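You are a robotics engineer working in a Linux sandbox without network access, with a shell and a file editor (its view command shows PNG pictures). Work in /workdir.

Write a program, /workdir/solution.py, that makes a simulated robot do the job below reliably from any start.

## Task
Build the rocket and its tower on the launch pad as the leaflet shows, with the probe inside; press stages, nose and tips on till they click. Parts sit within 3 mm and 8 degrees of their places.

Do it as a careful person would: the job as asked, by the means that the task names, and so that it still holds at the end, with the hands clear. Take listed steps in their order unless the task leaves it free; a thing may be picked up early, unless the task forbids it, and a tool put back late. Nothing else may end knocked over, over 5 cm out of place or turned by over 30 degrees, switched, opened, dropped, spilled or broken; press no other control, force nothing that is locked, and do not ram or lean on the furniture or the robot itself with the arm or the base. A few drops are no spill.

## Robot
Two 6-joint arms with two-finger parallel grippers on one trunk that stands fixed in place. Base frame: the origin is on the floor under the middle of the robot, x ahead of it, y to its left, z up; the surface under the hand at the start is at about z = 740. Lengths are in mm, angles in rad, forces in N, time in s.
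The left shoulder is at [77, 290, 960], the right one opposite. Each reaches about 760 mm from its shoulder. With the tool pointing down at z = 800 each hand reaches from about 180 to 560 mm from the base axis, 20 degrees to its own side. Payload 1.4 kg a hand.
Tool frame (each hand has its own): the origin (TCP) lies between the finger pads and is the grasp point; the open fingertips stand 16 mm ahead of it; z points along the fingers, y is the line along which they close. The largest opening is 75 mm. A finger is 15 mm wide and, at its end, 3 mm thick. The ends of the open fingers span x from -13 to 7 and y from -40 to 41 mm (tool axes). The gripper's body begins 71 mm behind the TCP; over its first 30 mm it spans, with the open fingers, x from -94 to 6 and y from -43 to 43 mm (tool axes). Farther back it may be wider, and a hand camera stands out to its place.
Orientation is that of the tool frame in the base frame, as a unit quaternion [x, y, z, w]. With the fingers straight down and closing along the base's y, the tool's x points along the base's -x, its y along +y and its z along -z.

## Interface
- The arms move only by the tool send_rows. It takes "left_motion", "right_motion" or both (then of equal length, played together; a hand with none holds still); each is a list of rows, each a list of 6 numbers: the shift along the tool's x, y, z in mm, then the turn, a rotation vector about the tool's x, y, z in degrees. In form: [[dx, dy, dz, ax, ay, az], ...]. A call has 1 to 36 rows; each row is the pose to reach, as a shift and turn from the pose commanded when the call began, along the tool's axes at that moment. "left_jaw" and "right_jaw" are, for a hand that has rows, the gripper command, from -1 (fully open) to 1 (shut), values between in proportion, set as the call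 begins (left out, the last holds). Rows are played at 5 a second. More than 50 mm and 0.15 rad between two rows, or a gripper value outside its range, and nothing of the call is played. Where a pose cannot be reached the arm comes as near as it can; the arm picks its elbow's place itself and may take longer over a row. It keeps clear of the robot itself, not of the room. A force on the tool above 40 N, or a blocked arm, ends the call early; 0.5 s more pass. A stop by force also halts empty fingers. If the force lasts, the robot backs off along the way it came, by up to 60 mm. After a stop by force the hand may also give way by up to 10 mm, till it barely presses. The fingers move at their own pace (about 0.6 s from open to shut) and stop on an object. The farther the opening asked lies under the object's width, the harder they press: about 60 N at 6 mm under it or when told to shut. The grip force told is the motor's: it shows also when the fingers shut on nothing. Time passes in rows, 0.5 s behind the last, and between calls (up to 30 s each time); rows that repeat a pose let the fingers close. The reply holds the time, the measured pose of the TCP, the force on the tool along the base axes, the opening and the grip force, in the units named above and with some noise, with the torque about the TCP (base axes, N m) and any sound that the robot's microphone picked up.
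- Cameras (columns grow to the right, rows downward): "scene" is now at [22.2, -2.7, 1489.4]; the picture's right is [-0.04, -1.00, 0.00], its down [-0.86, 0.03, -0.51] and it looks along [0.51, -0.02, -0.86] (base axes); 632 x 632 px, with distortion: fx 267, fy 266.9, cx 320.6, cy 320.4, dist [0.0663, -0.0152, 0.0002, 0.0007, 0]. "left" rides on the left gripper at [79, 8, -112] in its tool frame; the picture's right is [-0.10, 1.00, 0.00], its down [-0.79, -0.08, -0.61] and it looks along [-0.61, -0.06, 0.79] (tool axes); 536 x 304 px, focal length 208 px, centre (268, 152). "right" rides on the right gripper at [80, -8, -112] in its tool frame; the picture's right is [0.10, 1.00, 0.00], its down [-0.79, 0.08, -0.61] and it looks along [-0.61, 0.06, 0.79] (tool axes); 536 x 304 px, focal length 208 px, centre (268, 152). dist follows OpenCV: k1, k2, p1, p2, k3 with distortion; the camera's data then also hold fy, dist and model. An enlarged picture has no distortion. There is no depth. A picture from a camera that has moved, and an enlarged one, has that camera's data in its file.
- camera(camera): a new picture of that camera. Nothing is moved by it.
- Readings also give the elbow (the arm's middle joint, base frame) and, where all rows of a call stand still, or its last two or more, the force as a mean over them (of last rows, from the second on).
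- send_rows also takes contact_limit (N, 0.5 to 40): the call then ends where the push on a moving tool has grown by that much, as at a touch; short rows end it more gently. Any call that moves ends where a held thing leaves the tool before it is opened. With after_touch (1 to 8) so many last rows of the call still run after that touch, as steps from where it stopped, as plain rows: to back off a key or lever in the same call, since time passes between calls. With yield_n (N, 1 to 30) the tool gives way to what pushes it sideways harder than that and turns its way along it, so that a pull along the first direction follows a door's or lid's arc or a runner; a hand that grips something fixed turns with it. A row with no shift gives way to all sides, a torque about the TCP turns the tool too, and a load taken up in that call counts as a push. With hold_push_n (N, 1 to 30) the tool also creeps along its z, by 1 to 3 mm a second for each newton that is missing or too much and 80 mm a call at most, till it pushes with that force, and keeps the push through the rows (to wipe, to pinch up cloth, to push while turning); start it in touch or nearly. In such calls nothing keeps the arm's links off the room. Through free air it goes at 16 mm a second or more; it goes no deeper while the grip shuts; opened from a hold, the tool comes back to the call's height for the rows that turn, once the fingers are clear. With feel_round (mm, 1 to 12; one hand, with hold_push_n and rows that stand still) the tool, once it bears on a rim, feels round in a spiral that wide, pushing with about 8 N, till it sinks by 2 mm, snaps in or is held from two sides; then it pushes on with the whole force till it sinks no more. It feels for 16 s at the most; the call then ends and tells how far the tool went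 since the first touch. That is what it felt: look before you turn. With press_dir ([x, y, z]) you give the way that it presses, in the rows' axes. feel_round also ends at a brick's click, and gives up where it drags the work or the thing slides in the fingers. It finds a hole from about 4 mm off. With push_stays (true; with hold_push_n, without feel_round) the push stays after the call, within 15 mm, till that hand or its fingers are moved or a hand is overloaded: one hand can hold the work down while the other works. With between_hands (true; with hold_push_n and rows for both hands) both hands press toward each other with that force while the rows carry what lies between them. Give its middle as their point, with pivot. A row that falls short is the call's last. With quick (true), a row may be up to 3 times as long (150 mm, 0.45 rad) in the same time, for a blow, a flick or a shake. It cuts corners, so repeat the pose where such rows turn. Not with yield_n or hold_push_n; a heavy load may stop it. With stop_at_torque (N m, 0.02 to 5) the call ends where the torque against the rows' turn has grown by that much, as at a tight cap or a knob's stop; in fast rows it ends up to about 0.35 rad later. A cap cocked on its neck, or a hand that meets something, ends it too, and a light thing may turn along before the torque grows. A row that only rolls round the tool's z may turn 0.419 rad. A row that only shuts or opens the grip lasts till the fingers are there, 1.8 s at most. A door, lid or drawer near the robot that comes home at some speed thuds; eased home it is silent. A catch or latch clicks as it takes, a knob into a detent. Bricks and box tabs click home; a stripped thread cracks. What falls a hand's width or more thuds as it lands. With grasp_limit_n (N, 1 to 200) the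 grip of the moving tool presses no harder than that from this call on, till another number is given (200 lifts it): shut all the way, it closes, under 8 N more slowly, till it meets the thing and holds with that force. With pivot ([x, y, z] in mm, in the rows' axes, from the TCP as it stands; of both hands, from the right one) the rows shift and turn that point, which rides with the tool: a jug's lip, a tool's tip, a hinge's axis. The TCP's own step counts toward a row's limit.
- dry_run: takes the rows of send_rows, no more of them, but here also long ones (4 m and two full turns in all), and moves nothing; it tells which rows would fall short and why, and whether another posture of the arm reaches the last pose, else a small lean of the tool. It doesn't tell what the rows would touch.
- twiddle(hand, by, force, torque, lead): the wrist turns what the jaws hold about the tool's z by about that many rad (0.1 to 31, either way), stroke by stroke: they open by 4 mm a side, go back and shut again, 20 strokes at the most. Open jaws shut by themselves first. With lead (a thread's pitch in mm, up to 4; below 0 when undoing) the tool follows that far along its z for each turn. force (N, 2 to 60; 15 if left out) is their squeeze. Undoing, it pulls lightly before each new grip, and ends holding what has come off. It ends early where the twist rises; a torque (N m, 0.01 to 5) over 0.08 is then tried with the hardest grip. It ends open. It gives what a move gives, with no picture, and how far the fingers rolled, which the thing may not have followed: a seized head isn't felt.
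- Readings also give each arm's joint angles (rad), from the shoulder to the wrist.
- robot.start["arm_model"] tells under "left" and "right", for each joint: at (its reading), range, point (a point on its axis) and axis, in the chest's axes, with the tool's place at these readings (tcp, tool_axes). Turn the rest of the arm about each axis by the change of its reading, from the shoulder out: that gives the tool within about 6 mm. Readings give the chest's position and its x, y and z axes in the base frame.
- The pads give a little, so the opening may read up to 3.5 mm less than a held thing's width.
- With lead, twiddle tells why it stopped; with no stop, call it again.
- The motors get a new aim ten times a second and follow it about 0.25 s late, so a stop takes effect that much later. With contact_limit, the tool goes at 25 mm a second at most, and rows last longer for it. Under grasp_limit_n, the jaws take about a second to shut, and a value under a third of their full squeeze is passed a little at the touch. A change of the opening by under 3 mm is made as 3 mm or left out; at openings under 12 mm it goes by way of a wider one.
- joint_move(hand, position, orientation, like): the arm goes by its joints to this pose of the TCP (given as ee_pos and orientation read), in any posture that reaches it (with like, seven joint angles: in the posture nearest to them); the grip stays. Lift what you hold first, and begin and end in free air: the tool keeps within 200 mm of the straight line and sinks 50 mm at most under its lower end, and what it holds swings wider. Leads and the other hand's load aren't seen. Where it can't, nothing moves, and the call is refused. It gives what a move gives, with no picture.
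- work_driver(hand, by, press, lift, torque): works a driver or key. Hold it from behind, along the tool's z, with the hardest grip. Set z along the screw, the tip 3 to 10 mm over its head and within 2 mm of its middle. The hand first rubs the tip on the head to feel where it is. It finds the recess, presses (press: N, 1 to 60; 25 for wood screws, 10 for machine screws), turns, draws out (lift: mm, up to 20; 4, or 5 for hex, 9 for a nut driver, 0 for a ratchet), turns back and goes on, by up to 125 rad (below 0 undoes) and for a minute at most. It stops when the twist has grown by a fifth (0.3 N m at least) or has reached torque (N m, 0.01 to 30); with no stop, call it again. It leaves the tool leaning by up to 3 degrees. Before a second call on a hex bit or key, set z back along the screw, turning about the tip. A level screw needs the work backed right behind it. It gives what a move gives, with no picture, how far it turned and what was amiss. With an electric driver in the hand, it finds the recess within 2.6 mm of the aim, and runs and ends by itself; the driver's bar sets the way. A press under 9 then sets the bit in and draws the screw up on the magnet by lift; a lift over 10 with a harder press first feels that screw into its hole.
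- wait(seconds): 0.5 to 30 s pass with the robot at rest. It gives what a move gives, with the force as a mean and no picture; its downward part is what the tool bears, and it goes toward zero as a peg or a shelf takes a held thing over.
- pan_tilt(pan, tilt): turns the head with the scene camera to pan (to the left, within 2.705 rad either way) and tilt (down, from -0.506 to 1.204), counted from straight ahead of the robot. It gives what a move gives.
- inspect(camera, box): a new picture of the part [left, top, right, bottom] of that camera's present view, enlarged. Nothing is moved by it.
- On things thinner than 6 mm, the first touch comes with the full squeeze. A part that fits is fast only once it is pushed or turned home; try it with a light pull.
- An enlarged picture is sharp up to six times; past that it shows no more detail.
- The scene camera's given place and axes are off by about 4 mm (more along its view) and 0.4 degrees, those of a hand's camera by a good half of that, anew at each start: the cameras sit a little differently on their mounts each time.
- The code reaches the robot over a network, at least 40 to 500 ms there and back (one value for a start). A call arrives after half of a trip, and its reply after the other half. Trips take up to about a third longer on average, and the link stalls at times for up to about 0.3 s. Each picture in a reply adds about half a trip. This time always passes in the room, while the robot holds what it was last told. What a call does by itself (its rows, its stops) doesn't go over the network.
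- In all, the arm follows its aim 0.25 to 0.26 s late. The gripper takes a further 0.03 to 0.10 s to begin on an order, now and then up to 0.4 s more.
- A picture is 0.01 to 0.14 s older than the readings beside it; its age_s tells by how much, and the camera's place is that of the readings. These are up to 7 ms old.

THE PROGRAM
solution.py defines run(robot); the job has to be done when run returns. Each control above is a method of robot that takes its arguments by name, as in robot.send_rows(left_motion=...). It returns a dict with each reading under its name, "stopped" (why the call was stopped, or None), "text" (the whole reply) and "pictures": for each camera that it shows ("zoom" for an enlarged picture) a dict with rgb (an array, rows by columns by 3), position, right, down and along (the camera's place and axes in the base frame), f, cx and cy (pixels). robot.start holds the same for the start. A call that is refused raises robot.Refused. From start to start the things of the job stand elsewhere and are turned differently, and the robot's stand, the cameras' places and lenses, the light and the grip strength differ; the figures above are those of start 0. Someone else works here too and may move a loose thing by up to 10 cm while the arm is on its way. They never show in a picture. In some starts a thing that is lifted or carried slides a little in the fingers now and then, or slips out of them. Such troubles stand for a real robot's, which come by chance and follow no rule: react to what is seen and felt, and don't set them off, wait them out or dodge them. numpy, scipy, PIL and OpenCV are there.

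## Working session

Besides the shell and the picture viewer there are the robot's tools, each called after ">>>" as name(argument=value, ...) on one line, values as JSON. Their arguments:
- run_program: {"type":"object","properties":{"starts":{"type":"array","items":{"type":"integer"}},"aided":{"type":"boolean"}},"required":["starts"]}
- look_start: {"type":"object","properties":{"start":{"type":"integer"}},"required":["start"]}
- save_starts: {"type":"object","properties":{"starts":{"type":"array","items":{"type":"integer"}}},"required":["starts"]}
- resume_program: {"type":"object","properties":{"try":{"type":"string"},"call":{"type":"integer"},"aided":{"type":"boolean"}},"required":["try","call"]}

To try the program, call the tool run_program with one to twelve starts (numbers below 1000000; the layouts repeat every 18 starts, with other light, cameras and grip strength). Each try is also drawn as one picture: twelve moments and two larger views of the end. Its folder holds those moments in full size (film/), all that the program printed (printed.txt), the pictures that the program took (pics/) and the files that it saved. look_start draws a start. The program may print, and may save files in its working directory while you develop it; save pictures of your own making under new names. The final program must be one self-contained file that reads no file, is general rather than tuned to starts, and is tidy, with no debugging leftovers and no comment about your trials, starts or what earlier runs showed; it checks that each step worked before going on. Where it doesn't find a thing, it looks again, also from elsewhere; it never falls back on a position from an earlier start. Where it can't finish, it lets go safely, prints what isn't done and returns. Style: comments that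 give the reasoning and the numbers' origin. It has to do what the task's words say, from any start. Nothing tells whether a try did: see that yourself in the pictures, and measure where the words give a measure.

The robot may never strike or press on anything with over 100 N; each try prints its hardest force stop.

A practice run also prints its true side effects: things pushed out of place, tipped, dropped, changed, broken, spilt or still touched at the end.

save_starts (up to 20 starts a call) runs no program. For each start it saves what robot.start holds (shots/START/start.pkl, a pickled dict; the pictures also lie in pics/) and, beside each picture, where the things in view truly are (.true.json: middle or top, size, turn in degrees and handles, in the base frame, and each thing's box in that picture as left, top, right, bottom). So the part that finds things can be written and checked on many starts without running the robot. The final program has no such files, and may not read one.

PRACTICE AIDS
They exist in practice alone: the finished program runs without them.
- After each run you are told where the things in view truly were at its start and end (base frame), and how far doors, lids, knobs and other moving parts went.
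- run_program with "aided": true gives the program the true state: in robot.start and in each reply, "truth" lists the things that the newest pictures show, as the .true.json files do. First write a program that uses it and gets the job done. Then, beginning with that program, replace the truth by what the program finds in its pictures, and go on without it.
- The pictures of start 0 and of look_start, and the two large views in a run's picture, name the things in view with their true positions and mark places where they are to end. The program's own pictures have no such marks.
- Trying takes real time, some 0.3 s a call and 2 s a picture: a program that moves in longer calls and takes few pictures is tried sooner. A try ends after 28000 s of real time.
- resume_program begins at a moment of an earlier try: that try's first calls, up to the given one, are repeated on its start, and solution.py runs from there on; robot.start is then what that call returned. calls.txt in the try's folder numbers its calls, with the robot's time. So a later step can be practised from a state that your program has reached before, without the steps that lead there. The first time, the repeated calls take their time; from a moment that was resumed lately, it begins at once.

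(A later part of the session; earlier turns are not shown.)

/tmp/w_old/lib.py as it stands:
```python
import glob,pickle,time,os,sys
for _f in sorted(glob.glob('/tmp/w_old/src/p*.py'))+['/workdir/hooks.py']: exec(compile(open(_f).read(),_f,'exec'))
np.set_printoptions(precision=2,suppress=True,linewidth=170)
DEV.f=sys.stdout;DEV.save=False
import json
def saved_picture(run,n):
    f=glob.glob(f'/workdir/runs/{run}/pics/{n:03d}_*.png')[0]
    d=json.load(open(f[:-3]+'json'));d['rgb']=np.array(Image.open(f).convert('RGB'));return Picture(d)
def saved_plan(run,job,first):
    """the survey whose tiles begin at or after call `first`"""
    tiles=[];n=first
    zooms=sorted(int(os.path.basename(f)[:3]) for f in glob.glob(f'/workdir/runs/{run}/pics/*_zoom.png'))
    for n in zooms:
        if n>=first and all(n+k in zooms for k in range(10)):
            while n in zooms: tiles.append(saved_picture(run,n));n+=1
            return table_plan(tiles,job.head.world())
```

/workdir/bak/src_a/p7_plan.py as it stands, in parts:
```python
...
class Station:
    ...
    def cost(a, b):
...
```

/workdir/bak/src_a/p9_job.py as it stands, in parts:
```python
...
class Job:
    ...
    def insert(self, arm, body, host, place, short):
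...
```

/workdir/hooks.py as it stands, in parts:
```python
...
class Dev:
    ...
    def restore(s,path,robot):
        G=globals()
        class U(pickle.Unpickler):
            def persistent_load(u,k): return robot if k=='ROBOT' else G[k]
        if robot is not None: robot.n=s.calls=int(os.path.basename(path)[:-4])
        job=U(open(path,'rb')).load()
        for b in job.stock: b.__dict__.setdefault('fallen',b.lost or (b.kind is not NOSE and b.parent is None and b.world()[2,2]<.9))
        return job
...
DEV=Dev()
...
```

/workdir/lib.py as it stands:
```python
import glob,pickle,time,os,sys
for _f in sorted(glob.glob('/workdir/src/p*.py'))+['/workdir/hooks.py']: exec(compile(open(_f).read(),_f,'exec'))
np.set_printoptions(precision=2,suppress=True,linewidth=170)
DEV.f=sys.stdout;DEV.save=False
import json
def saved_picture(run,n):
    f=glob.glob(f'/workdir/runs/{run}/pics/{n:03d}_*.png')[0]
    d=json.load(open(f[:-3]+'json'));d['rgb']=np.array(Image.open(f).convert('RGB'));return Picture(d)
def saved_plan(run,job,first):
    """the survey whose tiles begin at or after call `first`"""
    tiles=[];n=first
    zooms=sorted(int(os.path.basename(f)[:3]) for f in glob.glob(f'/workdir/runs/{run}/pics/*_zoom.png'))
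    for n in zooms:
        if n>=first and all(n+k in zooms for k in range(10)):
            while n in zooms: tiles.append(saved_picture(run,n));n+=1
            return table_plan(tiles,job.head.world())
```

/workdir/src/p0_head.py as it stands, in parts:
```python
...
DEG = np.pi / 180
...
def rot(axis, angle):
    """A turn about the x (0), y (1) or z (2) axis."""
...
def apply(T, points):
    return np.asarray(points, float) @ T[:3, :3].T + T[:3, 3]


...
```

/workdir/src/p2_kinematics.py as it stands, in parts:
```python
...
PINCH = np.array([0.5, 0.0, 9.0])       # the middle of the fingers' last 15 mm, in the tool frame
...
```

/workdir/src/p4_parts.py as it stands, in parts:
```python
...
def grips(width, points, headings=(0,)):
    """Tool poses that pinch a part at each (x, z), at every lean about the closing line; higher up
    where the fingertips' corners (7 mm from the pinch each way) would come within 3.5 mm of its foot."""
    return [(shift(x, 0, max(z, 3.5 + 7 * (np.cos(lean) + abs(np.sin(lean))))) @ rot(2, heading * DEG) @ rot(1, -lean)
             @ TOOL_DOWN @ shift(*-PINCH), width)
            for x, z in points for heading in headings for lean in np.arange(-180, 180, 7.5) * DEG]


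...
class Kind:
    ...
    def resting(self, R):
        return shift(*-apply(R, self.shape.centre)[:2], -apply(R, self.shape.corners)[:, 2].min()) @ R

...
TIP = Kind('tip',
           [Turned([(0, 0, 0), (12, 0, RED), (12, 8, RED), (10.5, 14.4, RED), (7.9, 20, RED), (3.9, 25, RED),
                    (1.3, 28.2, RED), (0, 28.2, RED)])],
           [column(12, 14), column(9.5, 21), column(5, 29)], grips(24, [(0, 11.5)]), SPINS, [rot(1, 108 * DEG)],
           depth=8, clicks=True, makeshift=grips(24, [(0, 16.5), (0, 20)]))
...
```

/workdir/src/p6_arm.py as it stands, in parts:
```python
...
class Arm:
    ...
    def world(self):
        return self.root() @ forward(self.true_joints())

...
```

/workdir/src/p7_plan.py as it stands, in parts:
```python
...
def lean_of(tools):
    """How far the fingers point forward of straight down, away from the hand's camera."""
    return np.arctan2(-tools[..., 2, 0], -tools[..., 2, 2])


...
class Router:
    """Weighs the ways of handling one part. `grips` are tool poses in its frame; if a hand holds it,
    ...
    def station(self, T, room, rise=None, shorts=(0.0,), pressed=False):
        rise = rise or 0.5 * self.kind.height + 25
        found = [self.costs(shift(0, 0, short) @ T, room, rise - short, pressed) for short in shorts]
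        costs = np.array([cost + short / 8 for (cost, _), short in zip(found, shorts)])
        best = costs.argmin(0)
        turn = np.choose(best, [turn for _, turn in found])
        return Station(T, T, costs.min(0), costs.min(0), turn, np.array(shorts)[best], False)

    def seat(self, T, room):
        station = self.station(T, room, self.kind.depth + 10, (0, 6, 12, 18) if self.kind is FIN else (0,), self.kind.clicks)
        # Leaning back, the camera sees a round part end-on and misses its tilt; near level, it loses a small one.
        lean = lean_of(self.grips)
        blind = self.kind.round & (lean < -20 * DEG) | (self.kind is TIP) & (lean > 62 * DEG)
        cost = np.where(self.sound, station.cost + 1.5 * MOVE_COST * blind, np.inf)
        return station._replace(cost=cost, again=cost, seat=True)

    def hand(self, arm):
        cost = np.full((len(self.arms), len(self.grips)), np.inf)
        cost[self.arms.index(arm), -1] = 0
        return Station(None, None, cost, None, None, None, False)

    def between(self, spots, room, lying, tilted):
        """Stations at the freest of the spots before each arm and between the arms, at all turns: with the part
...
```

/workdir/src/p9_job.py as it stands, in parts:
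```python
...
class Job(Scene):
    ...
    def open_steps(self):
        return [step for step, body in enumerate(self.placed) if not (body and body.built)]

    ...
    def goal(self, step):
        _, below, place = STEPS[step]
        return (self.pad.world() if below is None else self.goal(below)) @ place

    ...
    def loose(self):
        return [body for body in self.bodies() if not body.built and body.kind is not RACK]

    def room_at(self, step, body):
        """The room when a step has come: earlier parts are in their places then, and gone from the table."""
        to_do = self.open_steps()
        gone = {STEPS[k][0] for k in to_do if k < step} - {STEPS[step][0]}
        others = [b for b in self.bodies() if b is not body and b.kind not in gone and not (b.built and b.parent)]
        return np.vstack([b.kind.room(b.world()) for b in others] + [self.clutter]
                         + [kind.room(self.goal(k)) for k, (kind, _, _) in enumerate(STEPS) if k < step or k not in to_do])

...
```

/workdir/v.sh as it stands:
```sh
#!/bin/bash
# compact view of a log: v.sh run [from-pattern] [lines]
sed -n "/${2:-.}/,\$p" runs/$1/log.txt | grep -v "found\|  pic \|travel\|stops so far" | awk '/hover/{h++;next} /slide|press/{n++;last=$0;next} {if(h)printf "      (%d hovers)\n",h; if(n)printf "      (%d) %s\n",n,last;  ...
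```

```bash
cd /workdir && cat > tmp/t93.py <<'P'
import sys;sys.path.insert(0,'/workdir')
from lib import *
def load(run,ck):
    job=DEV.restore(f'runs/{run}/ck/{ck}.pkl',None)
    if hasattr(job,'skip'):
        skip=job.skip
        job.open_steps=lambda:[k for k in Job.open_steps(job) if k not in skip]
    return job
if __name__=='__main__':
  for ck in (641,652):
    job=load('052_start2',ck)
    b=[b for b in job.loose() if b.kind is TIP and b.fallen][0]
    held=isinstance(b.parent,Arm)
    router=Router(job.arms,TIP,job.troubles,b if held else None)
    room,later=job.room(b),job.room_at(10,b)
    start=router.hand(b.parent) if held else router.station(b.world(),room)
    end=router.seat(job.goal(10),later)
    print(ck,'tilt',np.degrees(np.arccos(b.world()[2,2])),'held',held)
    lean=np.degrees(lean_of(router.grips))
    t0=time.time()
    st=router.between(job.spots,np.vstack([room,later]),[TIP.rests[1]],[TIP.resting(rot(1,25*DEG))]);print(time.time()-t0,len(st))
    up=np.min([s.cost for s in st if s.T[2,2]>.99],0);ti=np.min([s.cost for s in st if .8<s.T[2,2]<.99],0);ly=np.min([s.cost for s in st if s.T[2,2]<.8],0)
    for g in range(len(lean)):
        if np.isfinite(start.cost[:,g]).any() or (not held and np.isfinite(ly[:,g]).any()):
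            print(g,round(lean[g]),apply(router.grips[g],PINCH),router.sound[g],'start',start.cost[:,g],'seat',end.cost[:,g],'up',up[:,g],'tilted',ti[:,g],'lying',ly[:,g])
P
OMP_NUM_THREADS=1 python3 tmp/t93.py
```

```text
641 tilt 110.60259391199715 held False
47.93349099159241 437
5 -142 [ 0.   0.  11.5] True start [ inf 6.85] seat [inf inf] up [inf inf] tilted [inf inf] lying [7.59 7.65]
6 -135 [ 0.   0.  11.5] True start [ inf 4.42] seat [inf inf] up [inf inf] tilted [inf inf] lying [4.72 4.75]
7 -128 [ 0.   0.  11.5] True start [ inf 3.17] seat [inf inf] up [inf inf] tilted [inf inf] lying [3.38 3.4 ]
8 -120 [ 0.   0.  11.5] True start [ inf 2.25] seat [inf inf] up [inf inf] tilted [inf inf] lying [2.35 2.35]
9 -112 [ 0.   0.  11.5] True start [inf 1.6] seat [inf inf] up [inf inf] tilted [inf inf] lying [1.54 1.54]
10 -105 [ 0.   0.  11.5] True start [ inf 1.61] seat [inf inf] up [inf inf] tilted [inf inf] lying [1.14 1.13]
11 -98 [ 0.   0.  11.5] True start [ inf 2.11] seat [inf inf] up [inf inf] tilted [inf inf] lying [1.19 1.19]
12 -90 [ 0.   0.  11.5] True start [ inf 3.21] seat [inf inf] up [inf inf] tilted [inf inf] lying [1.36 1.36]
13 -82 [ 0.   0.  11.5] True start [inf inf] seat [inf inf] up [inf inf] tilted [inf inf] lying [1.64 1.62]
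14 -75 [ 0.    0.   12.07] True start [inf inf] seat [inf inf] up [inf inf] tilted [inf inf] lying [2.16 2.11]
15 -68 [ 0.    0.   12.65] True start [inf inf] seat [inf inf] up [inf inf] tilted [inf inf] lying [2.77 2.67]
35 82 [ 0.   0.  11.5] True start [ inf 5.09] seat [  inf 18.23] up [inf inf] tilted [inf inf] lying [4.42 4.44]
36 90 [ 0.   0.  11.5] True start [ inf 3.66] seat [inf inf] up [inf inf] tilted [inf inf] lying [3.15 3.17]
37 98 [ 0.   0.  11.5] True start [ inf 2.57] seat [inf inf] up [inf inf] tilted [inf inf] lying [2.17 2.17]
38 105 [ 0.   0.  11.5] True start [ inf 1.73] seat [inf inf] up [inf inf] tilted [inf inf] lying [1.4 1.4]
39 112 [ 0.   0.  11.5] True start [ inf 1.22] seat [inf inf] up [inf inf] tilted [inf inf] lying [1.14 1.13]
40 120 [ 0.   0.  11.5] True start [ inf 1.27] seat [inf inf] up [inf inf] tilted [inf inf] lying [1.21 1.23]
41 128 [ 0.   0.  11.5] True start [ inf 1.46] seat [inf inf] up [inf inf] tilted [inf inf] lying [1.41 1.4 ]
42 135 [ 0.   0.  11.5] True start [ inf 1.76] seat [inf inf] up [inf inf] tilted [inf inf] lying [1.71 1.68]
43 142 [ 0.   0.  11.5] True start [2.59 2.13] seat [inf inf] up [inf inf] tilted [inf inf] lying [2.07 2.01]
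44 150 [ 0.   0.  11.5] True start [2.41 2.54] seat [inf inf] up [inf inf] tilted [inf inf] lying [2.42 2.36]
45 158 [ 0.   0.  11.5] True start [2.85 3.17] seat [inf inf] up [inf inf] tilted [inf inf] lying [3.17 3.16]
56 -120 [ 0.   0.  16.5] False start [ inf 6.74] seat [inf inf] up [inf inf] tilted [inf inf] lying [inf inf]
57 -112 [ 0.   0.  16.5] False start [ inf 5.62] seat [inf inf] up [inf inf] tilted [inf inf] lying [5.48 5.48]
58 -105 [ 0.   0.  16.5] False start [ inf 5.82] seat [inf inf] up [inf inf] tilted [inf inf] lying [4.98 4.97]
59 -98 [ 0.   0.  16.5] False start [inf inf] seat [inf inf] up [inf inf] tilted [inf inf] lying [5.34 5.36]
85 98 [ 0.   0.  16.5] False start [inf inf] seat [inf inf] up [inf inf] tilted [inf inf] lying [6.45 6.45]
86 105 [ 0.   0.  16.5] False start [ inf 5.94] seat [inf inf] up [inf inf] tilted [inf inf] lying [5.27 5.27]
87 112 [ 0.   0.  16.5] False start [inf 5.2] seat [inf inf] up [inf inf] tilted [inf inf] lying [5.04 5.03]
88 120 [ 0.   0.  16.5] False start [ inf 5.62] seat [inf inf] up [inf inf] tilted [inf inf] lying [5.44 5.45]
652 tilt 113.1510513158959 held True
52.38280487060547 437
144 85 [-0.73  0.13 12.9 ] True start [inf  0.] seat [inf inf] up [inf inf] tilted [inf inf] lying [3.82 3.84]
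```

```bash
cd /workdir && W=150 ./v.sh 052_start0 "DROP collar" 75
```

```text
== DROP collar [442.58 167.62 885.85] call 957
 !! heard: thud
!! SETBACK DROP collar
== recover []
!! SETBACK the collar is not in the hand
== recover ['collar']
== step 14 pick collar left cost 15.46 lean 8 at [441. 188. 770.] table short 0.0 t 2702 call 973
 centred after 1 [ 0.04 0.17 0.11 0.11 -0.78 0.31]
 slid collar 0.57 0.89 [-0. -2.07 0.07 0.89 -0.71 1.26]
== step 14 deliver collar left cost 15.13 lean 42 at [ 305. -251. 770.] table short 0.0 t 2755 call 983
 put down [ 0.16 -0.65 -0.01 -0.96 -2.45 2.02] [0.5, -1.5, 1.0]
== step 14 pick collar right cost 9.29 lean -29 at [ 307. -262. 770.] seat short 0 t 2805 call 992
!! SETBACK the collar is not where it was
== recover ['collar']
== step 14 pick collar right cost 15.83 lean 0 at [ 303. -256. 770.] table short 0.0 t 2862 call 1000
 centred after 0 [-0.04 -0.57 -0.07 1.33 -0.94 -0.9 ]
== step 14 deliver collar right cost 15.05 lean 36 at [ 404. -390. 770.] table short 0.0 t 2917 call 1008
 put down [ 0.05 -0.19 0.08 -0.96 0.1 0.78] [-0.8, 1.4, 3.3]
!! SETBACK the collar is not where it was let go
== recover ['collar']
== step 14 pick collar right cost 2.0 lean 22 at [ 433. -354. 761.] seat short 0 t 3019 call 1029
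!! SETBACK the collar is not where it was
== recover ['collar']
== step 14 pick collar right cost 16.13 lean 46 at [ 425. -352. 767.] table short 0.0 t 3061 call 1034
 centred after 3 [ 0.91 -0.71 -0.02 0.84 0.21 -0.4 ]
== step 14 deliver collar right cost 15.01 lean 8 at [ 410. -277. 772.] table short 0.0 t 3125 call 1045
 put down [ 0.28 -0.01 -0.07 -0.48 -0.17 1.63] [-0.2, 0.0, 3.3]
!! SETBACK the collar is not where it was let go
== recover ['collar']
== step 14 pick collar right cost 15.89 lean 31 at [ 409. -315. 769.] table short 0.0 t 3321 call 1077
 centred after 1 [-0.95 0.12 -0.02 -0.78 -0.01 -0.49]
== step 14 deliver collar right cost 15.58 lean -7 at [ 411. -376. 772.] table short 0.0 t 3398 call 1087
 put down [-0.02 0.08 -0.15 0.04 0.44 -1.1 ] [0.2, 0.6, 3.1]
!! SETBACK the collar is not where it was let go
== recover ['collar']
== step 14 pick collar right cost 18.17 lean 45 at [ 404. -396. 766.] table short 0.0 t 3545 call 1109
 centred after 2 [-1.4 -0.06 0.03 -0.07 0.95 -0.14]
== step 14 deliver collar right cost 17.54 lean -31 at [ 410. -372. 769.] table short 0.0 t 3620 call 1119
 put down [ 0.69 -0.33 0.36 -2.37 -1.12 1.59] [0.4, 0.4, 1.7]
!! SETBACK the collar is not where it was let go
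== recover ['collar']
== step 14 pick collar right cost 16.12 lean 38 at [ 411. -416. 768.] table short 0.0 t 3766 call 1140
 centred after 1 [-0.79 0.07 0.08 0.05 1.02 -0.68]
== step 14 deliver collar right cost 15.39 lean 0 at [ 510. -256. 772.] table short 0.0 t 3847 call 1149
 put down [ 0.06 0.12 0.07 -0.29 -0.98 -0.66] [-2.3, 0.1, 2.2]
!! SETBACK the collar is not where it was let go
== recover ['collar']
== step 14 pick collar right cost 16.18 lean -1 at [ 513. -296. 770.] table short 0.0 t 3991 call 1171
 centred after 0 [ 0.24 -0.03 0.02 0.33 -0.19 0.45]
== step 14 deliver collar right cost 15.06 lean 36 at [ 409. -372. 769.] table short 0.0 t 4068 call 1179
 put down [-0.25 -0.3 0.01 -0.91 0.73 -0.93] [-0.3, 1.0, 4.1]
!! SETBACK the collar is not where it was let go
== recover ['collar']
== step 14 pick collar right cost 16.44 lean 38 at [ 410. -411. 768.] table short 0.0 t 4189 call 1201
 centred after 1 [-0.17 0.54 -0.11 -1.43 0.04 -0.46]
== step 14 deliver collar right cost 15.51 lean 1 at [ 412. -284. 772.] table short 0.0 t 4251 call 1210
 put down [ 0.2 -0.17 0.25 -0.18 1.75 -0.88] [-1.5, -1.7, 2.5]
!! SETBACK the collar is not where it was let go
== recover ['collar']
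== step 14 pick collar right cost 18.11 lean 37 at [ 487. -134. 782.] table short 0.0 t 4420 call 1246
!! SETBACK the collar is not where it was
== recover ['collar']
== step 14 pick collar right cost 18.06 lean 37 at [ 487. -134. 782.] table short 0.0 t 4565 call 1264
!! SETBACK the collar is not where it was
== recover ['collar']
== step 14 pick collar right cost 18.02 lean 37 at [ 487. -134. 782.] table short 0.0 t 4684 call 1282
!! SETBACK the collar is not where it was
== recover ['collar']
== step 14 pick collar right cost 17.98 lean 37 at [ 487. -134. 782.] table short 0.0 t 4834 call 1300
!! SETBACK the collar is not where it was
== recover ['collar']
== step 14 pick collar right cost 17.97 lean 37 at [ 487. -134. 782.] table short 0.0 t 4993 call 1319
!! SETBACK the collar is not where it was
!! FAILED 14 collar
== recover ['collar']
```

```bash
cd /workdir && for r in runs/0[2-4]*_start*; do if [ -f $r/printed.txt ] && ! grep -q DROP $r/printed.txt && [ $(wc -l < $r/calls.txt) -gt 500 ]; then echo "$(basename $r) $(grep -o 'the [a-z ]* \(is not in the hand\|has left\|left the\)' $r/printed.txt | sed 's/the //; s/ is not in the hand//' | tr '\n' ',')"; fi; done | awk '{n++} NF>1{print; m++} END{print n,m}' | tr '\n' ';'; grep -n "slipped" src/p6_arm.py
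```

```text
029_start38 tower arm,;036_start54 tip,;040_start78 tower arm,;040_start80 tail,;044_start92 nose,;045_start110 nose,;045_start111 tower arm,tower arm,;047_start112 nose,;047_start113 collar,;047_start119 collar,;047_start120 tail,fin,;047_start121 tower arm,;049_start119 collar,;88 13;55:        self.sound = self.slipped = False       # is the hold fit to seat it? has it given way?
180:                    self.slipped = True
181:                    raise Mishap(f'the {self.held.kind.name} has slipped out')
```

```bash
cd /workdir && W=150 ./v.sh 052_start3 "DROP fin" 400 | sed -n '/379.38/,$p' | head -24; echo -----; W=150 ./v.sh 052_start2 "DROP fin" 12; echo ----;  W=150 ./v.sh 052_start0 "DROP fin" 16; grep -n "no way" runs/052_start0/log.txt | head -1
```

```text
== DROP fin [379.38 -32.87 820.04] call 278
!! SETBACK DROP fin
== recover []
!! SETBACK the fin is not in the hand
== recover ['fin']
== recover ['fin']
== step 4 pick fin right cost 0.56 lean 30 at [418. -29. 782.] seat short 0 t 895 call 297
!! SETBACK the fin is not where it was
== recover ['fin']
== step 4 pick fin right cost 0.59 lean 29 at [418. -29. 782.] seat short 0 t 911 call 302
!! SETBACK the fin is not where it was
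== recover ['fin']
== step 4 pick fin right cost 0.61 lean 29 at [418. -29. 783.] seat short 0 t 923 call 307
!! SETBACK the fin is not where it was
== recover ['fin']
== step 4 pick fin right cost 0.62 lean 29 at [418. -29. 783.] seat short 0 t 933 call 312
!! SETBACK the fin is not where it was
== recover ['fin']
== step 4 pick fin right cost 0.63 lean 29 at [418. -30. 783.] seat short 0 t 944 call 317
!! SETBACK the fin is not where it was
== recover ['fin']
== step 4 pick fin right cost 0.63 lean 29 at [418. -30. 783.] seat short 0 t 956 call 322
!! SETBACK the fin is not where it was
== recover ['fin']
-----
== DROP fin [365.39 60.92 843.77] call 175
!! SETBACK DROP fin
== recover []
!! SETBACK the fin is not in the hand
== recover ['fin']
== step 2 pick fin right cost 9.08 lean 45 at [394. -28. 774.] seat short 18 t 629 call 190
 centred after 0 [ 0.33 -0.16 -0.08 1.58 -0.67 -0.72]
== step 2 deliver fin right cost 8.59 lean 45 at [554. 15. 800.] seat short 18 t 649 call 197
 (18 hovers)
 landed [-0.38 1.7 34.03] [ 0.02 0.12 -0.02] F [-4.2, -2.7, -0.5]
 (2) slide 4 [-1.23 1.79 18.31] [-0.01 0.51 -0.04] F [1.2, 0.8, 3.0]
 slid [-3.04 1.44 14.97] [ 0.2 0.63 -0.42] F [-3.8, -1.2, -0.5]
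----
== DROP fin [ 373.69 -125.12 944.15] call 208
 !! heard: thud, thud
!! SETBACK DROP fin
== recover ['upper tank']
!! SETBACK the fin is not in the hand
== recover ['fin', 'upper tank']
== step 2 pick fin right cost 2.5 lean 23 at [371. -55. 776.] seat short 0 t 740 call 259
 slid fin 0.67 0.9 [ 0.06 -0.29 0.35 -0.05 0.35 0.65]
 centred after 1 [-0.28 -0.89 0.01 0.36 0.61 -1. ]
== step 2 deliver fin right cost 2.07 lean 21 at [511. -25. 802.] seat short 0 t 768 call 268
 (10 hovers)
 landed [-0.93 1.24 34.4 ] [ 0.38 0.49 -0.21] F [-5.2, -1.7, -0.8]
 (6) slide 4 [-0.18 1.55 0.68] [ 0.11 0.33 -0.06] F [0.9, 0.9, 4.3]
 slid [-0.39 0.61 1.37] [-0.03 0.34 -0.24] F [-1.8, -1.4, 2.9]
 left [0.01 0.13 0.76] [-0.15 0.13 0.42] F [3.5, 1.9, 1.4]
== step 3 pick fin right cost 2.49 lean 0 at [365. -91. 777.] seat short 0 t 851 call 297
419:!! SETBACK no way is found to fit the fin
```

```bash
cd /workdir && cat m.py; for s in 0 2 3; do grep -n "no way\|FAILED" runs/052_start$s/log.txt | awk -F'SETBACK' '!c[$2]++' ; done; grep -n "== \|found" runs/052_start2/log.txt | sed -n '/DROP booster/,/FAILED/p' | head -20 | cut -c1-140; ls runs/052_start2/ov | wc -l
```

```text
import sys,cv2,numpy as np
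run=sys.argv[1];ims=[cv2.imread(f'runs/{run}/ov/{int(n):03d}.jpg') for n in sys.argv[2:]]
W=max(i.shape[1] for i in ims);H=max(i.shape[0] for i in ims)
ims=[cv2.copyMakeBorder(i,0,H-i.shape[0],0,W-i.shape[1],0) for i in ims]
if len(ims)%2: ims.append(0*ims[0])
out=np.vstack([np.hstack(ims[k:k+2]) for k in range(0,len(ims),2)])
s=min(1,1300/out.shape[1]);cv2.imwrite('tmp/m.png',cv2.resize(out,None,fx=s,fy=s,interpolation=cv2.INTER_AREA))
419:!! SETBACK no way is found to fit the fin
664:!! FAILED 4 fin
1031:!! SETBACK no way is found to fit the tip
360:!! SETBACK no way is found to fit the fin
397:!! FAILED 4 fin
639:!! SETBACK no way is found to fit the booster
1472:!! SETBACK no way is found to fit the tower
390:!! SETBACK no way is found to fit the fin
589:!! FAILED 4 fin
1374:!! SETBACK no way is found to fit the collar
1740:!! SETBACK no way is found to fit the tower
463:== DROP booster [517.91 -61.8  812.44] call 345
465:== recover []
467:== recover ['booster']
470:  found booster [ 439.76 -244.1   752.  ] 0.0 was -
471:== step 6 pick booster right cost 2.07 lean 38 at [ 619. -160.  803.] seat short 0 t 1045 call 350
483:== step 6 deliver booster right cost 2.46 lean 38 at [585. -64. 816.] seat short 0 t 1070 call 361
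521:== step 7 pick tower arm right cost 14.23 lean 37 at [ 527. -171.  761.] table short 0.0 t 1138 call 387
534:== step 7 deliver tower arm right cost 13.24 lean 38 at [468. 153. 761.] table short 0.0 t 1161 call 397
544:== step 7 pick booster right cost 13.73 lean 8 at [ 462. -194.  761.] table short 0.0 t 1191 call 406
562:== step 7 deliver booster right cost 12.68 lean 8 at [ 490. -319.  762.] table short 0.0 t 1217 call 418
572:== step 7 pick booster right cost 6.03 lean -30 at [ 492. -322.  760.] seat short 0 t 1247 call 428
585:== step 7 deliver booster right cost 1.61 lean 61 at [513.  12. 814.] seat short 0 t 1258 call 437
639:!! SETBACK no way is found to fit the booster
640:== recover []
649:!! SETBACK no way is found to fit the booster
650:== recover []
659:!! SETBACK no way is found to fit the booster
660:== recover []
669:!! SETBACK no way is found to fit the booster
670:== recover []
406
```

```bash
cd /workdir && pic(){ awk -v n=$2 'NR>n && /pic [0-9]/{print $2; exit}' runs/$1/log.txt; }; python3 - <<P
import cv2,numpy as np
L=[('052_start2',$(pic 052_start2 360)),('052_start2',$(pic 052_start2 641)),('052_start2',$(pic 052_start2 1472)),('052_start3',$(pic 052_start3 376)),('052_start3',$(pic 052_start3 1740)),('052_start0',$(pic 052_start0 262))]
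print(L)
ims=[cv2.resize(cv2.imread(f'runs/{r}/ov/{n:03d}.jpg'),(640,362),interpolation=cv2.INTER_AREA) for r,n in L]
cv2.imwrite('tmp/m.png',np.vstack([np.hstack(ims[k:k+2]) for k in (0,2,4)]))
P
sed -n 1456,1482p runs/052_start2/log.txt | cut -c1-150; sed -n 372,389p runs/052_start3/log.txt | cut -c1-150
```

```text
[('052_start2', 72), ('052_start2', 138), ('052_start2', 395), ('052_start3', 78), ('052_start3', 467), ('052_start0', 55)]
== DROP tower [691.88 198.26 901.35] call 1212
    !! heard: thud
!! SETBACK DROP tower
== recover []
!! SETBACK the tower is not in the hand
== recover ['tower']
      pic 391 
    travel 69 [174 171 173 174 174 174 174 174 174 174 174 174 174 174 174 174 174 174 174 174 174 174 174 174 174 174 174 174 174 174 174 174 174 164
  found tower [690.63 223.39 752.  ] 0.0 was -
      pic 392 rackk:252/0.90/0.1 finn:71/0.75/0.1 boosr:136/0.97/0.1 tipp:31/1.00/0.0 uppek:134/0.95/0.0 probe:45/0.72/0.0 nosee:82/0.88/0.0 tower:171
      pic err tower arm [-4.93 -3.79  0.27] tilt 0.0 0
    travel 63 [145 174 174 174 174 174 174 174 174 174 174 174 174 174 174 174 174 174 174 174 174 174 174 174 161 142 126 113  99  88  78  47]
      pic orient 270 0.74 [-0.05  0.05  0.03  0.37  0.15  0.  ]
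      pic 393 nosee:28/1.00/0.2 tower:238/0.69/0.5
      pic 394 tower:463/0.63/1.0
      pic err tower [-5.28 -5.36 -0.16] tilt 90.03 90
!! SETBACK no way is found to fit the tower
== recover []
      pic 395 padd:12/1.00/0.1 tower:165/0.87/0.6
    travel 6 [94 83 62]
      pic orient 266 0.77 [-0.04  0.01  0.02  0.08  0.2   0.08]
      pic 396 nosee:38/1.00/0.2 tower:222/0.69/0.3
    slid tower 0.6 0.91 [-0.53 -0.35  0.84  2.17 -2.89  0.39]
      pic 397 tower:367/0.91/0.9
      pic err tower [-2.9  -5.43 -1.73] tilt 89.69 90
!! SETBACK no way is found to fit the tower
== recover []
  found fin [424.51 -31.54 752.68] 0.01 was -
    travel 25 [128 123 119 115 111 106 100  94  88  82  75  68  62]
      pic orient 1291 0.87 [ 0.   -0.04 -0.02 -0.18  0.01  0.16]
      pic 77 padd:205/0.98/0.4 rackk:299/0.97/0.4 finn:85/0.92/0.2 finn:129/0.48/0.4 finn:41/0.88/0.2 taill:299/0.95/0.3 boosr:38/1.00/0.0 boosr:108/0
      pic err tower arm [-3.75  0.57  0.23] tilt 0.0 0
      pic 78 finn:214/0.21/0.9
      pic err fin [ 3.91  1.06 14.22] tilt 88.42 144
    travel 72 [114 153 154 134 118 110 107 114 127 146 167 174 174 174 174 174 174 174 174 174 174 174 174 174 174 174 174 174 174 174 174 174 174 174
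    travel 72 [147 174 174 174 174 174 174 174 174 174 174 174 174 174 174 174 174 174 174 174 174 174 167 155 144 137 133 132 126 106  87  69  53  39
      pic orient 1066 0.82 [-0.1   0.02  0.07  0.17 -0.1   0.18]
      pic 79 padd:234/0.86/0.9 rackk:141/0.94/0.3 finn:49/0.85/0.3 finn:118/0.22/0.5 finn:20/0.67/0.1 taill:157/0.81/0.6 boosr:107/0.99/0.2 collr:85/1
      pic 80 finn:210/0.20/1.6
      pic err fin [ 3.92  1.06 14.23] tilt 88.42 144
    travel 22 [52 50 48 45 44 43 43 44 45 45 47]
      pic orient 1298 0.86 [ 0.04 -0.13  0.06 -0.62 -0.25 -0.49]
      pic 81 padd:194/0.83/1.0 rackk:223/0.98/0.8 finn:65/0.98/0.3 finn:25/0.92/0.0 finn:120/0.28/0.2 taill:404/0.96/1.0 boosr:83/0.91/0.1 collr:81/1.
      pic 82 finn:209/0.24/1.4
      pic err fin [ 3.92  1.08 14.24] tilt 88.42 144
```

View /workdir/tmp/m.png

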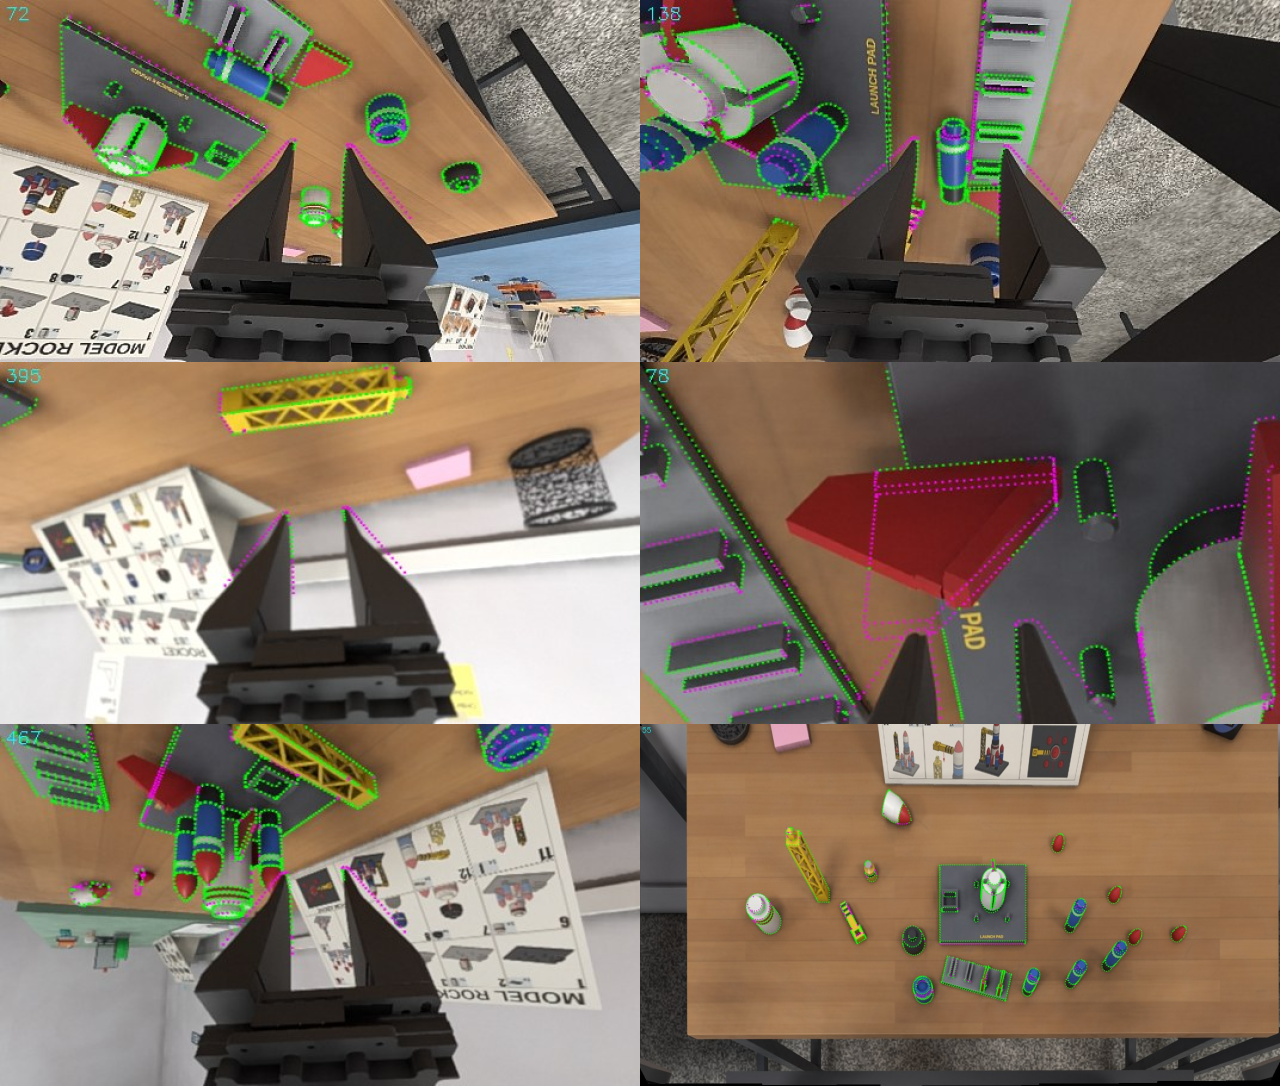

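```bash
cd /workdir && cat src/p6_arm.py && grep -n "FINGER_BALLS\|HAND_BALLS\|def hand_balls\|PINCH =" -A3 src/p2_kinematics.py | head -60
```

```text
# ---------------------------------------------------------------------------
# An arm: where its tool truly is, and how to bring it somewhere against the joints' friction
# ---------------------------------------------------------------------------

SHOULDER = np.array([60, 300, 960.0])       # where the left arm's first two axes meet
STIFFNESS = np.array([80, 80, 80, 20, 10, 10.0])            # N m/rad: torque told over the joint's lag
FRICTION = np.array([0.55, 0.5, 1.0, 0.75, 0.72, 0.68]) * DEG   # lead that keeps an unloaded joint moving
FRICTION_PER_LOAD = np.array([0, 0.09, 0, 0.4, 0, 0]) * DEG     # more of it for each N m
STEP_SCATTER = np.array([0.12, 0.25, 0.3, 0.18, 0.1, 0.11]) * DEG   # a joint sticks and slips by this much
GIVE = np.array([0, 0.04, 0.03, 0.45, 0.5, 0]) * DEG        # the link behind a motor sags so much a N m
PLAY = np.array([0.16, 0.04, 0.01, 0.02, 0.06, 0.06]) * DEG     # and trails it by so much when driven
DRIFT = np.array([0.1, 0.06, 0.06, 0.12, 0.1, 0.1]) * DEG   # what these leave unexplained
# An aim that lies 120 to 150 mm beyond the tool for 0.4 s counts as a blocked arm; 70 mm give about 12 N.
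SAFE_LEAD, LASTING_LEAD = 100.0, 70.0
JOINT_SETS = np.array(list(itertools.product((0.0, 1.0), repeat=6)))


def friction(q):
    return FRICTION + FRICTION_PER_LOAD * np.abs(gravity_torques(q))


def shortfall(q):
    """As the elbow nears straight, the hand truly stays behind its reading, toward the shoulder. This gives
    the way (..., 3) and the share of that, which falls to a third with each 11 degrees of bend."""
    places = joint_frames(q)[..., :3, 3]
    bend = np.abs(q[..., 2:3] + np.arctan2(LINKS[2, 0], LINKS[2, 2]))
    return unit(places[..., 1, :] - places[..., 3, :]) * np.exp(-bend / (11 * DEG))


class Setback(Exception):
    """Something is not as expected: the table has to be looked at again before the next try."""


class Mishap(Setback):
    """A setback that says nothing against the way that was chosen."""


class Arm:
    """In the filter it has its shortfall, and four errors a joint: zero, give, play and a drift that fades with travel."""

    def __init__(self, robot, belief, name):
        self.robot, self.belief, self.name = robot, belief, name
        self.side = 1 if name == 'left' else -1
        self.base = shift(*SHOULDER * (1, self.side, 1))
        self.shoulder = Frame(belief, None, self.base, spread((0.3, 0.7, 0.1), 3.5))
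        self.errors = np.array([np.zeros(6), GIVE, PLAY, np.zeros(6)])
        self.short = 8.0
        self.slot = belief.enrol(self, 25)
        belief.reset(self.slot, np.diag(np.r_[10, np.array([1.2, 1.2, 1.2, 2.5, 2.5, 2.5]) * DEG, 0.6 * GIVE,
                                              0.5 * PLAY, DRIFT] ** 2))
        self.stickiness = np.ones((2, 6))       # a factor on the friction, learnt for each way of turning
        self.in_step, self.calls = True, 0      # is `aim` the commanded pose? for how many calls has it been?
        self.q = self.aim = None
        self.held = self.width = None           # the body in the hand, and the opening that goes with it
        self.sound = self.slipped = False       # is the hold fit to seat it? has it given way?
        self.clicks = self.setbacks = 0         # clicks heard in all; setbacks with the present hold
        self.take_readings(robot.start)
        self.view = Picture(robot.start['pictures'][name])
        self.mount = inverse(self.base @ forward(self.q)) @ self.view.given
        self.mount_samples = 1
        self.camera = Frame(belief, self, self.mount, spread(0.3, 2.0))
        self.park = np.array([1.2 * self.side, -0.15, 0.15, -0.25, 0, 0])

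    # -- where it is --

    def parked(self):
        return np.abs(self.q - self.park).max() < 0.1

    def correct(self, step):
        self.short += step[0]
        self.errors += step[1:].reshape(4, 6)

    def error_terms(self, q, lead):
        return np.array([np.ones(6), gravity_torques(q), -np.clip(lead / (0.25 * DEG), -1, 1), np.ones(6)])

    def true_joints(self):
        return self.q + (self.errors * self.error_terms(self.q, self.aim - self.q)).sum(0)

    def root(self):
        return self.shoulder.world() @ shift(*self.short * shortfall(self.q))

    def world(self):
        return self.root() @ forward(self.true_joints())

    def world_screws(self):
        return adjoint(self.root()) @ screws(self.true_joints())

    def jacobian(self):
        J = self.shoulder.jacobian()
        J[:, self.slot] = np.c_[np.r_[0, 0, 0, shortfall(self.q)],
                                np.tile(self.world_screws(), 4) * self.error_terms(self.q, self.aim - self.q).ravel()]
        return J

    def joints_for(self, T):
        """The readings at which the tool truly has the poses T; NaN where it cannot."""
        T = inverse(self.shoulder.world()) @ T
        T[..., :3, 3] -= max(self.short, 0) * shortfall(backward(T))
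        q = backward(T)
        if q.ndim == 1 and np.isfinite(q).all():
            return q - (self.errors * self.error_terms(q, 0 * q)).sum(0)
        return q - self.errors[0]

    def set_joints(self, q, read_pose):
        """The pose that is read is finer than the joints' three decimals, and refines them."""
        T = self.base @ forward(q)
        J = adjoint(inverse(T) @ self.base) @ screws(q) / spread(0.05, 0.1)[:, None]
        miss = twist_of(inverse(T) @ read_pose) / spread(0.05, 0.1)
        q = q + np.linalg.solve(J.T @ J + np.eye(6) / (0.05 * DEG) ** 2, J.T @ miss)
        if self.q is None:
            self.aim = q
        else:
            # The first joint crosses its play within half a degree; the rest changes with the posture.
            moved = np.abs(q - self.q)
            keep = np.exp(-moved.max() / (25 * DEG) - moved / (np.array([1, 6, 6, 3, 3, 3]) * DEG))
            drift = slice(self.slot.stop - 6, self.slot.stop)
            self.errors[3] *= keep
            self.belief.P[drift] *= keep[:, None]
            self.belief.P[:, drift] *= keep
            self.belief.P[drift, drift] += np.diag((1 - keep ** 2) * DRIFT ** 2)
            short = self.slot.start
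            self.belief.P[short, short] += (1 - keep[2]) * max(6 ** 2 - self.belief.P[short, short], 0)
        self.q = q

    def take_readings(self, reply):
        a = reply[self.name + '_joint angles']
        q = np.array([-self.side * a[0], a[1], a[3] - np.pi / 2, a[4] - np.pi / 2,
                      self.side * (a[5] - np.pi / 2), self.side * a[6]])
        self.set_joints(q, pose(Rotation.from_quat(reply[self.name + '_orientation']).as_matrix(),
                                reply[self.name + '_ee_pos']))
        self.opening = reply[self.name + '_gripper_width']
        self.listen(reply)

    def listen(self, reply):
        self.clicks += any(line.startswith('heard') and ('snap' in line or 'click' in line)
                           for line in reply['text'].splitlines())
        DEV.reply(self, reply)  # dev

    def loosen(self, angle):
        """Under a push the links give by more than is reckoned with."""
        drift = slice(self.slot.stop - 6, self.slot.stop)
        self.belief.P[drift, drift] += angle ** 2 * np.eye(6)

    def picture(self, box=None):
        """A picture from the hand. Its pose is the freshest reading of the arm."""
        reply = self.robot.inspect(camera=self.name, box=box) if box else self.robot.camera(camera=self.name)
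        picture = Picture(reply['pictures']['zoom' if box else self.name])
        self.listen(reply)
        self.mount_samples += 1
        seen = inverse(self.base @ forward(self.q) @ self.mount) @ picture.given
        self.mount = self.mount @ small_pose(twist_of(seen) / self.mount_samples)
        self.set_joints(self.q, picture.given @ inverse(self.mount))
        return picture

    def own_shapes(self, tool):
        """What the hand's camera sees of the robot."""
        return [(shape, tool @ shift(0, side * self.opening / 2, 0))
                for shape, side in zip(FINGER_SHAPES, (1, -1))] + [(PALM_SHAPE, tool), (CROSSBAR_SHAPE, np.eye(4))]

    # -- moving it --

    def send(self, aims, **options):
        """Plays joint aims as rows, with more rows put in where a step is too long for one. False if it was stopped."""
        path, last = [], self.aim
        for aim in np.clip(aims, Q_MIN - [0, 0, 0.06, 0, 0, 0], Q_MAX):
            step = twist_of(inverse(forward(last)) @ forward(aim))
            n = int(max(np.linalg.norm(step[:3]) / 0.135, np.linalg.norm(step[3:]) / 45) / (3 if 'quick' in options else 1)) + 1
            path += [last + (aim - last) * (k + 1) / n for k in range(n)]
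            last = aim
        for k in range(0, len(path), 36):
            rows = [twist_of(T) for T in inverse(forward(self.aim)) @ forward(path[k:k + 36])]
            DEV.extra = (self.name, self.q, self.aim, np.array(path[k:k + 36]))  # dev
            reply = self.robot.send_rows(**{self.name + '_motion': [[*map(float, r[3:]), *map(float, r[:3] / DEG)]
                                                                    for r in rows]}, **options)
            self.aim, self.calls = path[k:k + 36][-1], self.calls + 1
            self.take_readings(reply)
            if reply['stopped'] or 'out of reach' in reply['text']:
                self.aim, self.in_step = self.q, False
                self.resync()
                if self.held and 'left the tool' in str(reply['stopped']):
                    self.slipped = True
                    raise Mishap(f'the {self.held.kind.name} has slipped out')
                return False
        return True

    def resync(self):
        """Sets the commanded pose anew, by joint_move: after a stop it is not known, and rows, which are
        all relative, let it stray by a millimetre in some hundred calls. An elbow that has come
        too near to straight is bent again by drawing the hand in."""
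        q = self.q
        if q[2] < Q_MIN[2]:
            q = backward(shift(*-3 * unit(joint_frames(q)[3, :3, 3])) @ forward(q))
        T = self.base @ forward(q)
        like = [-self.side * q[0], q[1], 0, q[2] + np.pi / 2, q[3] + np.pi / 2, self.side * q[4] + np.pi / 2, self.side * q[5]]
        try:
            reply = self.robot.joint_move(hand=self.name, position=T[:3, 3].tolist(), like=[*map(float, like)],
                                          orientation=Rotation.from_matrix(T[:3, :3]).as_quat().tolist())
        except self.robot.Refused:
            DEV.log('    !! refused joint_move')  # dev
            return
        self.aim, self.in_step, self.calls = q, True, 0
        self.take_readings(reply)

    def lead(self, q, way):
        """How far the aim has to run ahead of joints that turn this way (+1, -1 or 0)."""
        return way * friction(q) * np.where(way > 0, *self.stickiness)

    def follow(self, waypoints, step, free=True, again=True, **options):
        """Goes through joint waypoints at `step` mm a row (one number, or one a waypoint), speeding up and
        slowing down gently. Where the way is `free`, how short it falls corrects the leads."""
        points = np.vstack([self.q, np.clip(waypoints, Q_MIN, Q_MAX)])
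        dense = np.vstack([np.linspace(a, b, 8, endpoint=False) for a, b in itertools.pairwise(points)] + [points[-1]])
        tools = forward(dense)
        strides = np.maximum(np.linalg.norm(np.diff(tools[:, :3, 3], axis=0), axis=1),
                             np.linalg.norm(np.diff(tools[:, :3, :3], axis=0), axis=(1, 2)) * 220) + 1e-9
        along = np.cumsum(strides) - strides / 2
        limits = np.repeat(np.broadcast_to(step, len(waypoints)), 8) ** 2.0
        limits[[0, -1]] = np.minimum(limits[[0, -1]], [0.4 * limits[0], 16])
        # From row to row the pace changes by 7 mm at most.
        pace = np.sqrt((limits + 14 * np.abs(along - along[:, None])).min(1))
        rows = np.r_[0, np.cumsum(strides / pace)]
        times = np.linspace(0, rows[-1], int(rows[-1]) + 2)[1:]
        path = np.array([np.interp(times, rows, joint) for joint in dense.T]).T
        aims, way, reached = [], np.zeros(6), self.q
        for q, ahead in zip(path, np.vstack([path[1:], path[-1:]])):
            starts = np.abs(ahead - reached) > 0.06 * DEG
            way = np.where(starts, np.sign(ahead - reached), way)
            reached = np.where(starts, q, reached)
            aims.append(q + self.lead(q, way))
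        start, goal = self.q, points[-1]
        # At rest the joints are left unloaded, but for the first one: it stays on one side of its play.
        rest = np.zeros(6)
        rest[0] = 0.25 * DEG * (way[0] or np.sign(self.aim[0] - self.q[0]))
        if not self.send(aims + [aims[-1], goal + rest], **options):
            raise Setback(f'the {self.name} arm was stopped on its way')
        astray = np.linalg.norm(twist_of(inverse(forward(goal)) @ forward(self.q)) / spread(6, 30)) > 1
        if astray and again and self.in_step:
            return self.follow([goal], 8.0, free=False, again=False)     # a stretched arm lags, or swings too far
        if astray or not self.in_step:
            self.in_step = False
            self.resync()
            raise Setback(f'the {self.name} arm did not get where it was sent')
        if free:
            self.learn(way * (np.abs(goal - start) > 0.06 * DEG), start, goal)

    def learn(self, way, start, goal):
        """A joint that fell short needs more lead; one that did not even start, at least 0.2 degrees more."""
        short = np.clip((goal - self.q) * way, -0.5 * DEG, 0.6 * DEG)
        stuck = np.abs(self.q - start) < np.minimum(0.3 * np.abs(goal - start), 0.15 * DEG)
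        more = 0.4 * np.where(stuck, np.maximum(short, 0.5 * DEG), short) / friction(goal)
        self.stickiness = np.clip(self.stickiness + more * [way > 0, way < 0], 0.4, 2.5)

    def joints_above(self, T, height):
        """The joints for the highest pose, up to `height` mm over T, that the arm reaches."""
        for h in np.arange(height, -3, -3):
            q = self.joints_for(shift(0, 0, h) @ T)
            if np.isfinite(q).all() and (q > Q_MIN).all() and (q < Q_MAX).all():
                return q
        raise Setback(f'the {self.name} arm does not reach')

    def line_to(self, T, step=15.0, free=True):
        """Moves the tool straight to a pose, or as far toward it as the arm reaches."""
        start = self.world()
        twist = twist_of(inverse(start) @ T)
        n = int(np.linalg.norm(twist[3:]) / 8) + 1
        path = np.array([self.joints_for(start @ small_pose(twist * (k + 1) / n)) for k in range(n)])
        path = path[((path > Q_MIN - 0.03) & (path < Q_MAX + 0.03)).all(1)]
        if len(path):
            self.follow(path, step, free)

    def miss(self, T, point):
        """The turn and the shift of a point of the tool (base axes) that would bring it to T,
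        and what each joint does toward them."""
        now = self.world()
        place = apply(now, point)
        turn = Rotation.from_matrix(T[:3, :3] @ now[:3, :3].T).as_rotvec()
        return np.r_[turn, apply(T, point) - place], adjoint(shift(*-place)) @ self.world_screws()

    def nudge(self, miss, J, weigh):
        """One small correction; True if none is needed. `weigh` takes a miss to multiples of what
        is allowed. Each joint that moves adds its scatter, so the best set of joints is sought."""
        miss, J = weigh @ miss, weigh @ J
        if miss @ miss < 1:
            return True
        lever = (J * J).sum(0)
        sets = J * JOINT_SETS[:, None]
        steps = np.linalg.solve(sets.transpose(0, 2, 1) @ sets + np.diag(1e-4 * lever + 0.05 / DEG ** 2),
                                (miss @ sets)[..., None])[..., 0]
        cost = ((miss - steps @ J.T) ** 2).sum(1) + 0.5 * JOINT_SETS @ (lever * STEP_SCATTER ** 2)
        step = steps[1 + cost[1:].argmin()]
        self.follow([self.q + np.where(step == 0, 0, np.sign(step) * np.maximum(np.abs(step), 0.1 * DEG))], 15.0)
        return False

    def jaw(self, opening):
        """The option of send_rows that sets an opening (mm; 0 squeezes)."""
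        return {self.name + '_jaw': float(np.clip(1 - 2 * opening / FULL_OPENING, -1, 1))}

    def grip(self, opening):
        self.send([self.aim], **self.jaw(opening))

    def push(self, q, force, point, jab=False):
        """Aims so far beyond the joints q that their springs put a pure force (N, base axes) on a point of
        the tool. It comes and goes in small steps, since the joints do not all follow equally fast.
        An arm that gets blocked after a call's last row has its aim reset without a word, and the rows that
        should ease it would then pull. So no more than LASTING_LEAD is left standing when a call ends."""
        J = adjoint(shift(*-apply(self.world(), point)))[3:] @ self.world_screws()
        lead = J.T @ force / 1000 * (1 / STIFFNESS + GIVE)
        full, run_up, lasting = (q + lead * most / max(np.linalg.norm(J @ lead), most)
                                 for most in (1000, SAFE_LEAD, LASTING_LEAD))

        def ramp(a, b):
            return list(np.linspace(a, b, min(int(np.linalg.norm(J @ (b - a)) / 7) + 2, 15) + 1)[1:])

        if np.allclose(full, lasting):
            return self.send(ramp(self.aim, full) + [full])
        if jab:
            return self.send(ramp(self.aim, run_up) + [run_up] + [full] * 3 + ramp(full, lasting), quick=True)
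        return self.send(ramp(self.aim, full) + [full] * 3 + ramp(full, lasting) + [lasting])


12:PINCH = np.array([0.5, 0.0, 9.0])       # the middle of the fingers' last 15 mm, in the tool frame
13-
14-
15-def joint_frames(q):
--
88:FINGER_BALLS = finger_balls()
89-# The gripper's plate and motors, and the camera on its stalk (tool frame).
90:HAND_BALLS = np.array([(x, y, -80, 17) for x in (-4, -28, -52, -76) for y in (-30, 0, 30)]
91-                      + [(-46, 0, z, 34) for z in (-108, -138, -166)] + [(-70, 0, -98, 22)]
92-                      + [(x, 0, -115, 10) for x in (8, 26, 44, 62)] + [(83, 0, -120, 15)]
93-                      + [(x, y, z, 3) for x, z in ((99, -121), (88, -107)) for y in (-16, 0, 16)], float)
--
100:def hand_balls(tool, opening):
101-    """Centres (n, m, 3) and radii (m) of the balls that fill the hand at n tool poses."""
102:    local = np.zeros((len(tool), 2, len(FINGER_BALLS), 3)) + FINGER_BALLS[:, :3]
103-    local[..., 1] = (local[..., 1] + np.reshape(opening, (-1, 1, 1)) / 2) * [[1], [-1]]
104:    local = np.concatenate([local.reshape(len(tool), -1, 3), np.tile(HAND_BALLS[:, :3], (len(tool), 1, 1))], 1)
105-    return (local @ tool[:, :3, :3].transpose(0, 2, 1) + tool[:, None, :3, 3],
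106:            np.r_[FINGER_BALLS[:, 3], FINGER_BALLS[:, 3], HAND_BALLS[:, 3]])
107-
108-
109-def link_balls(shoulder, q):
```

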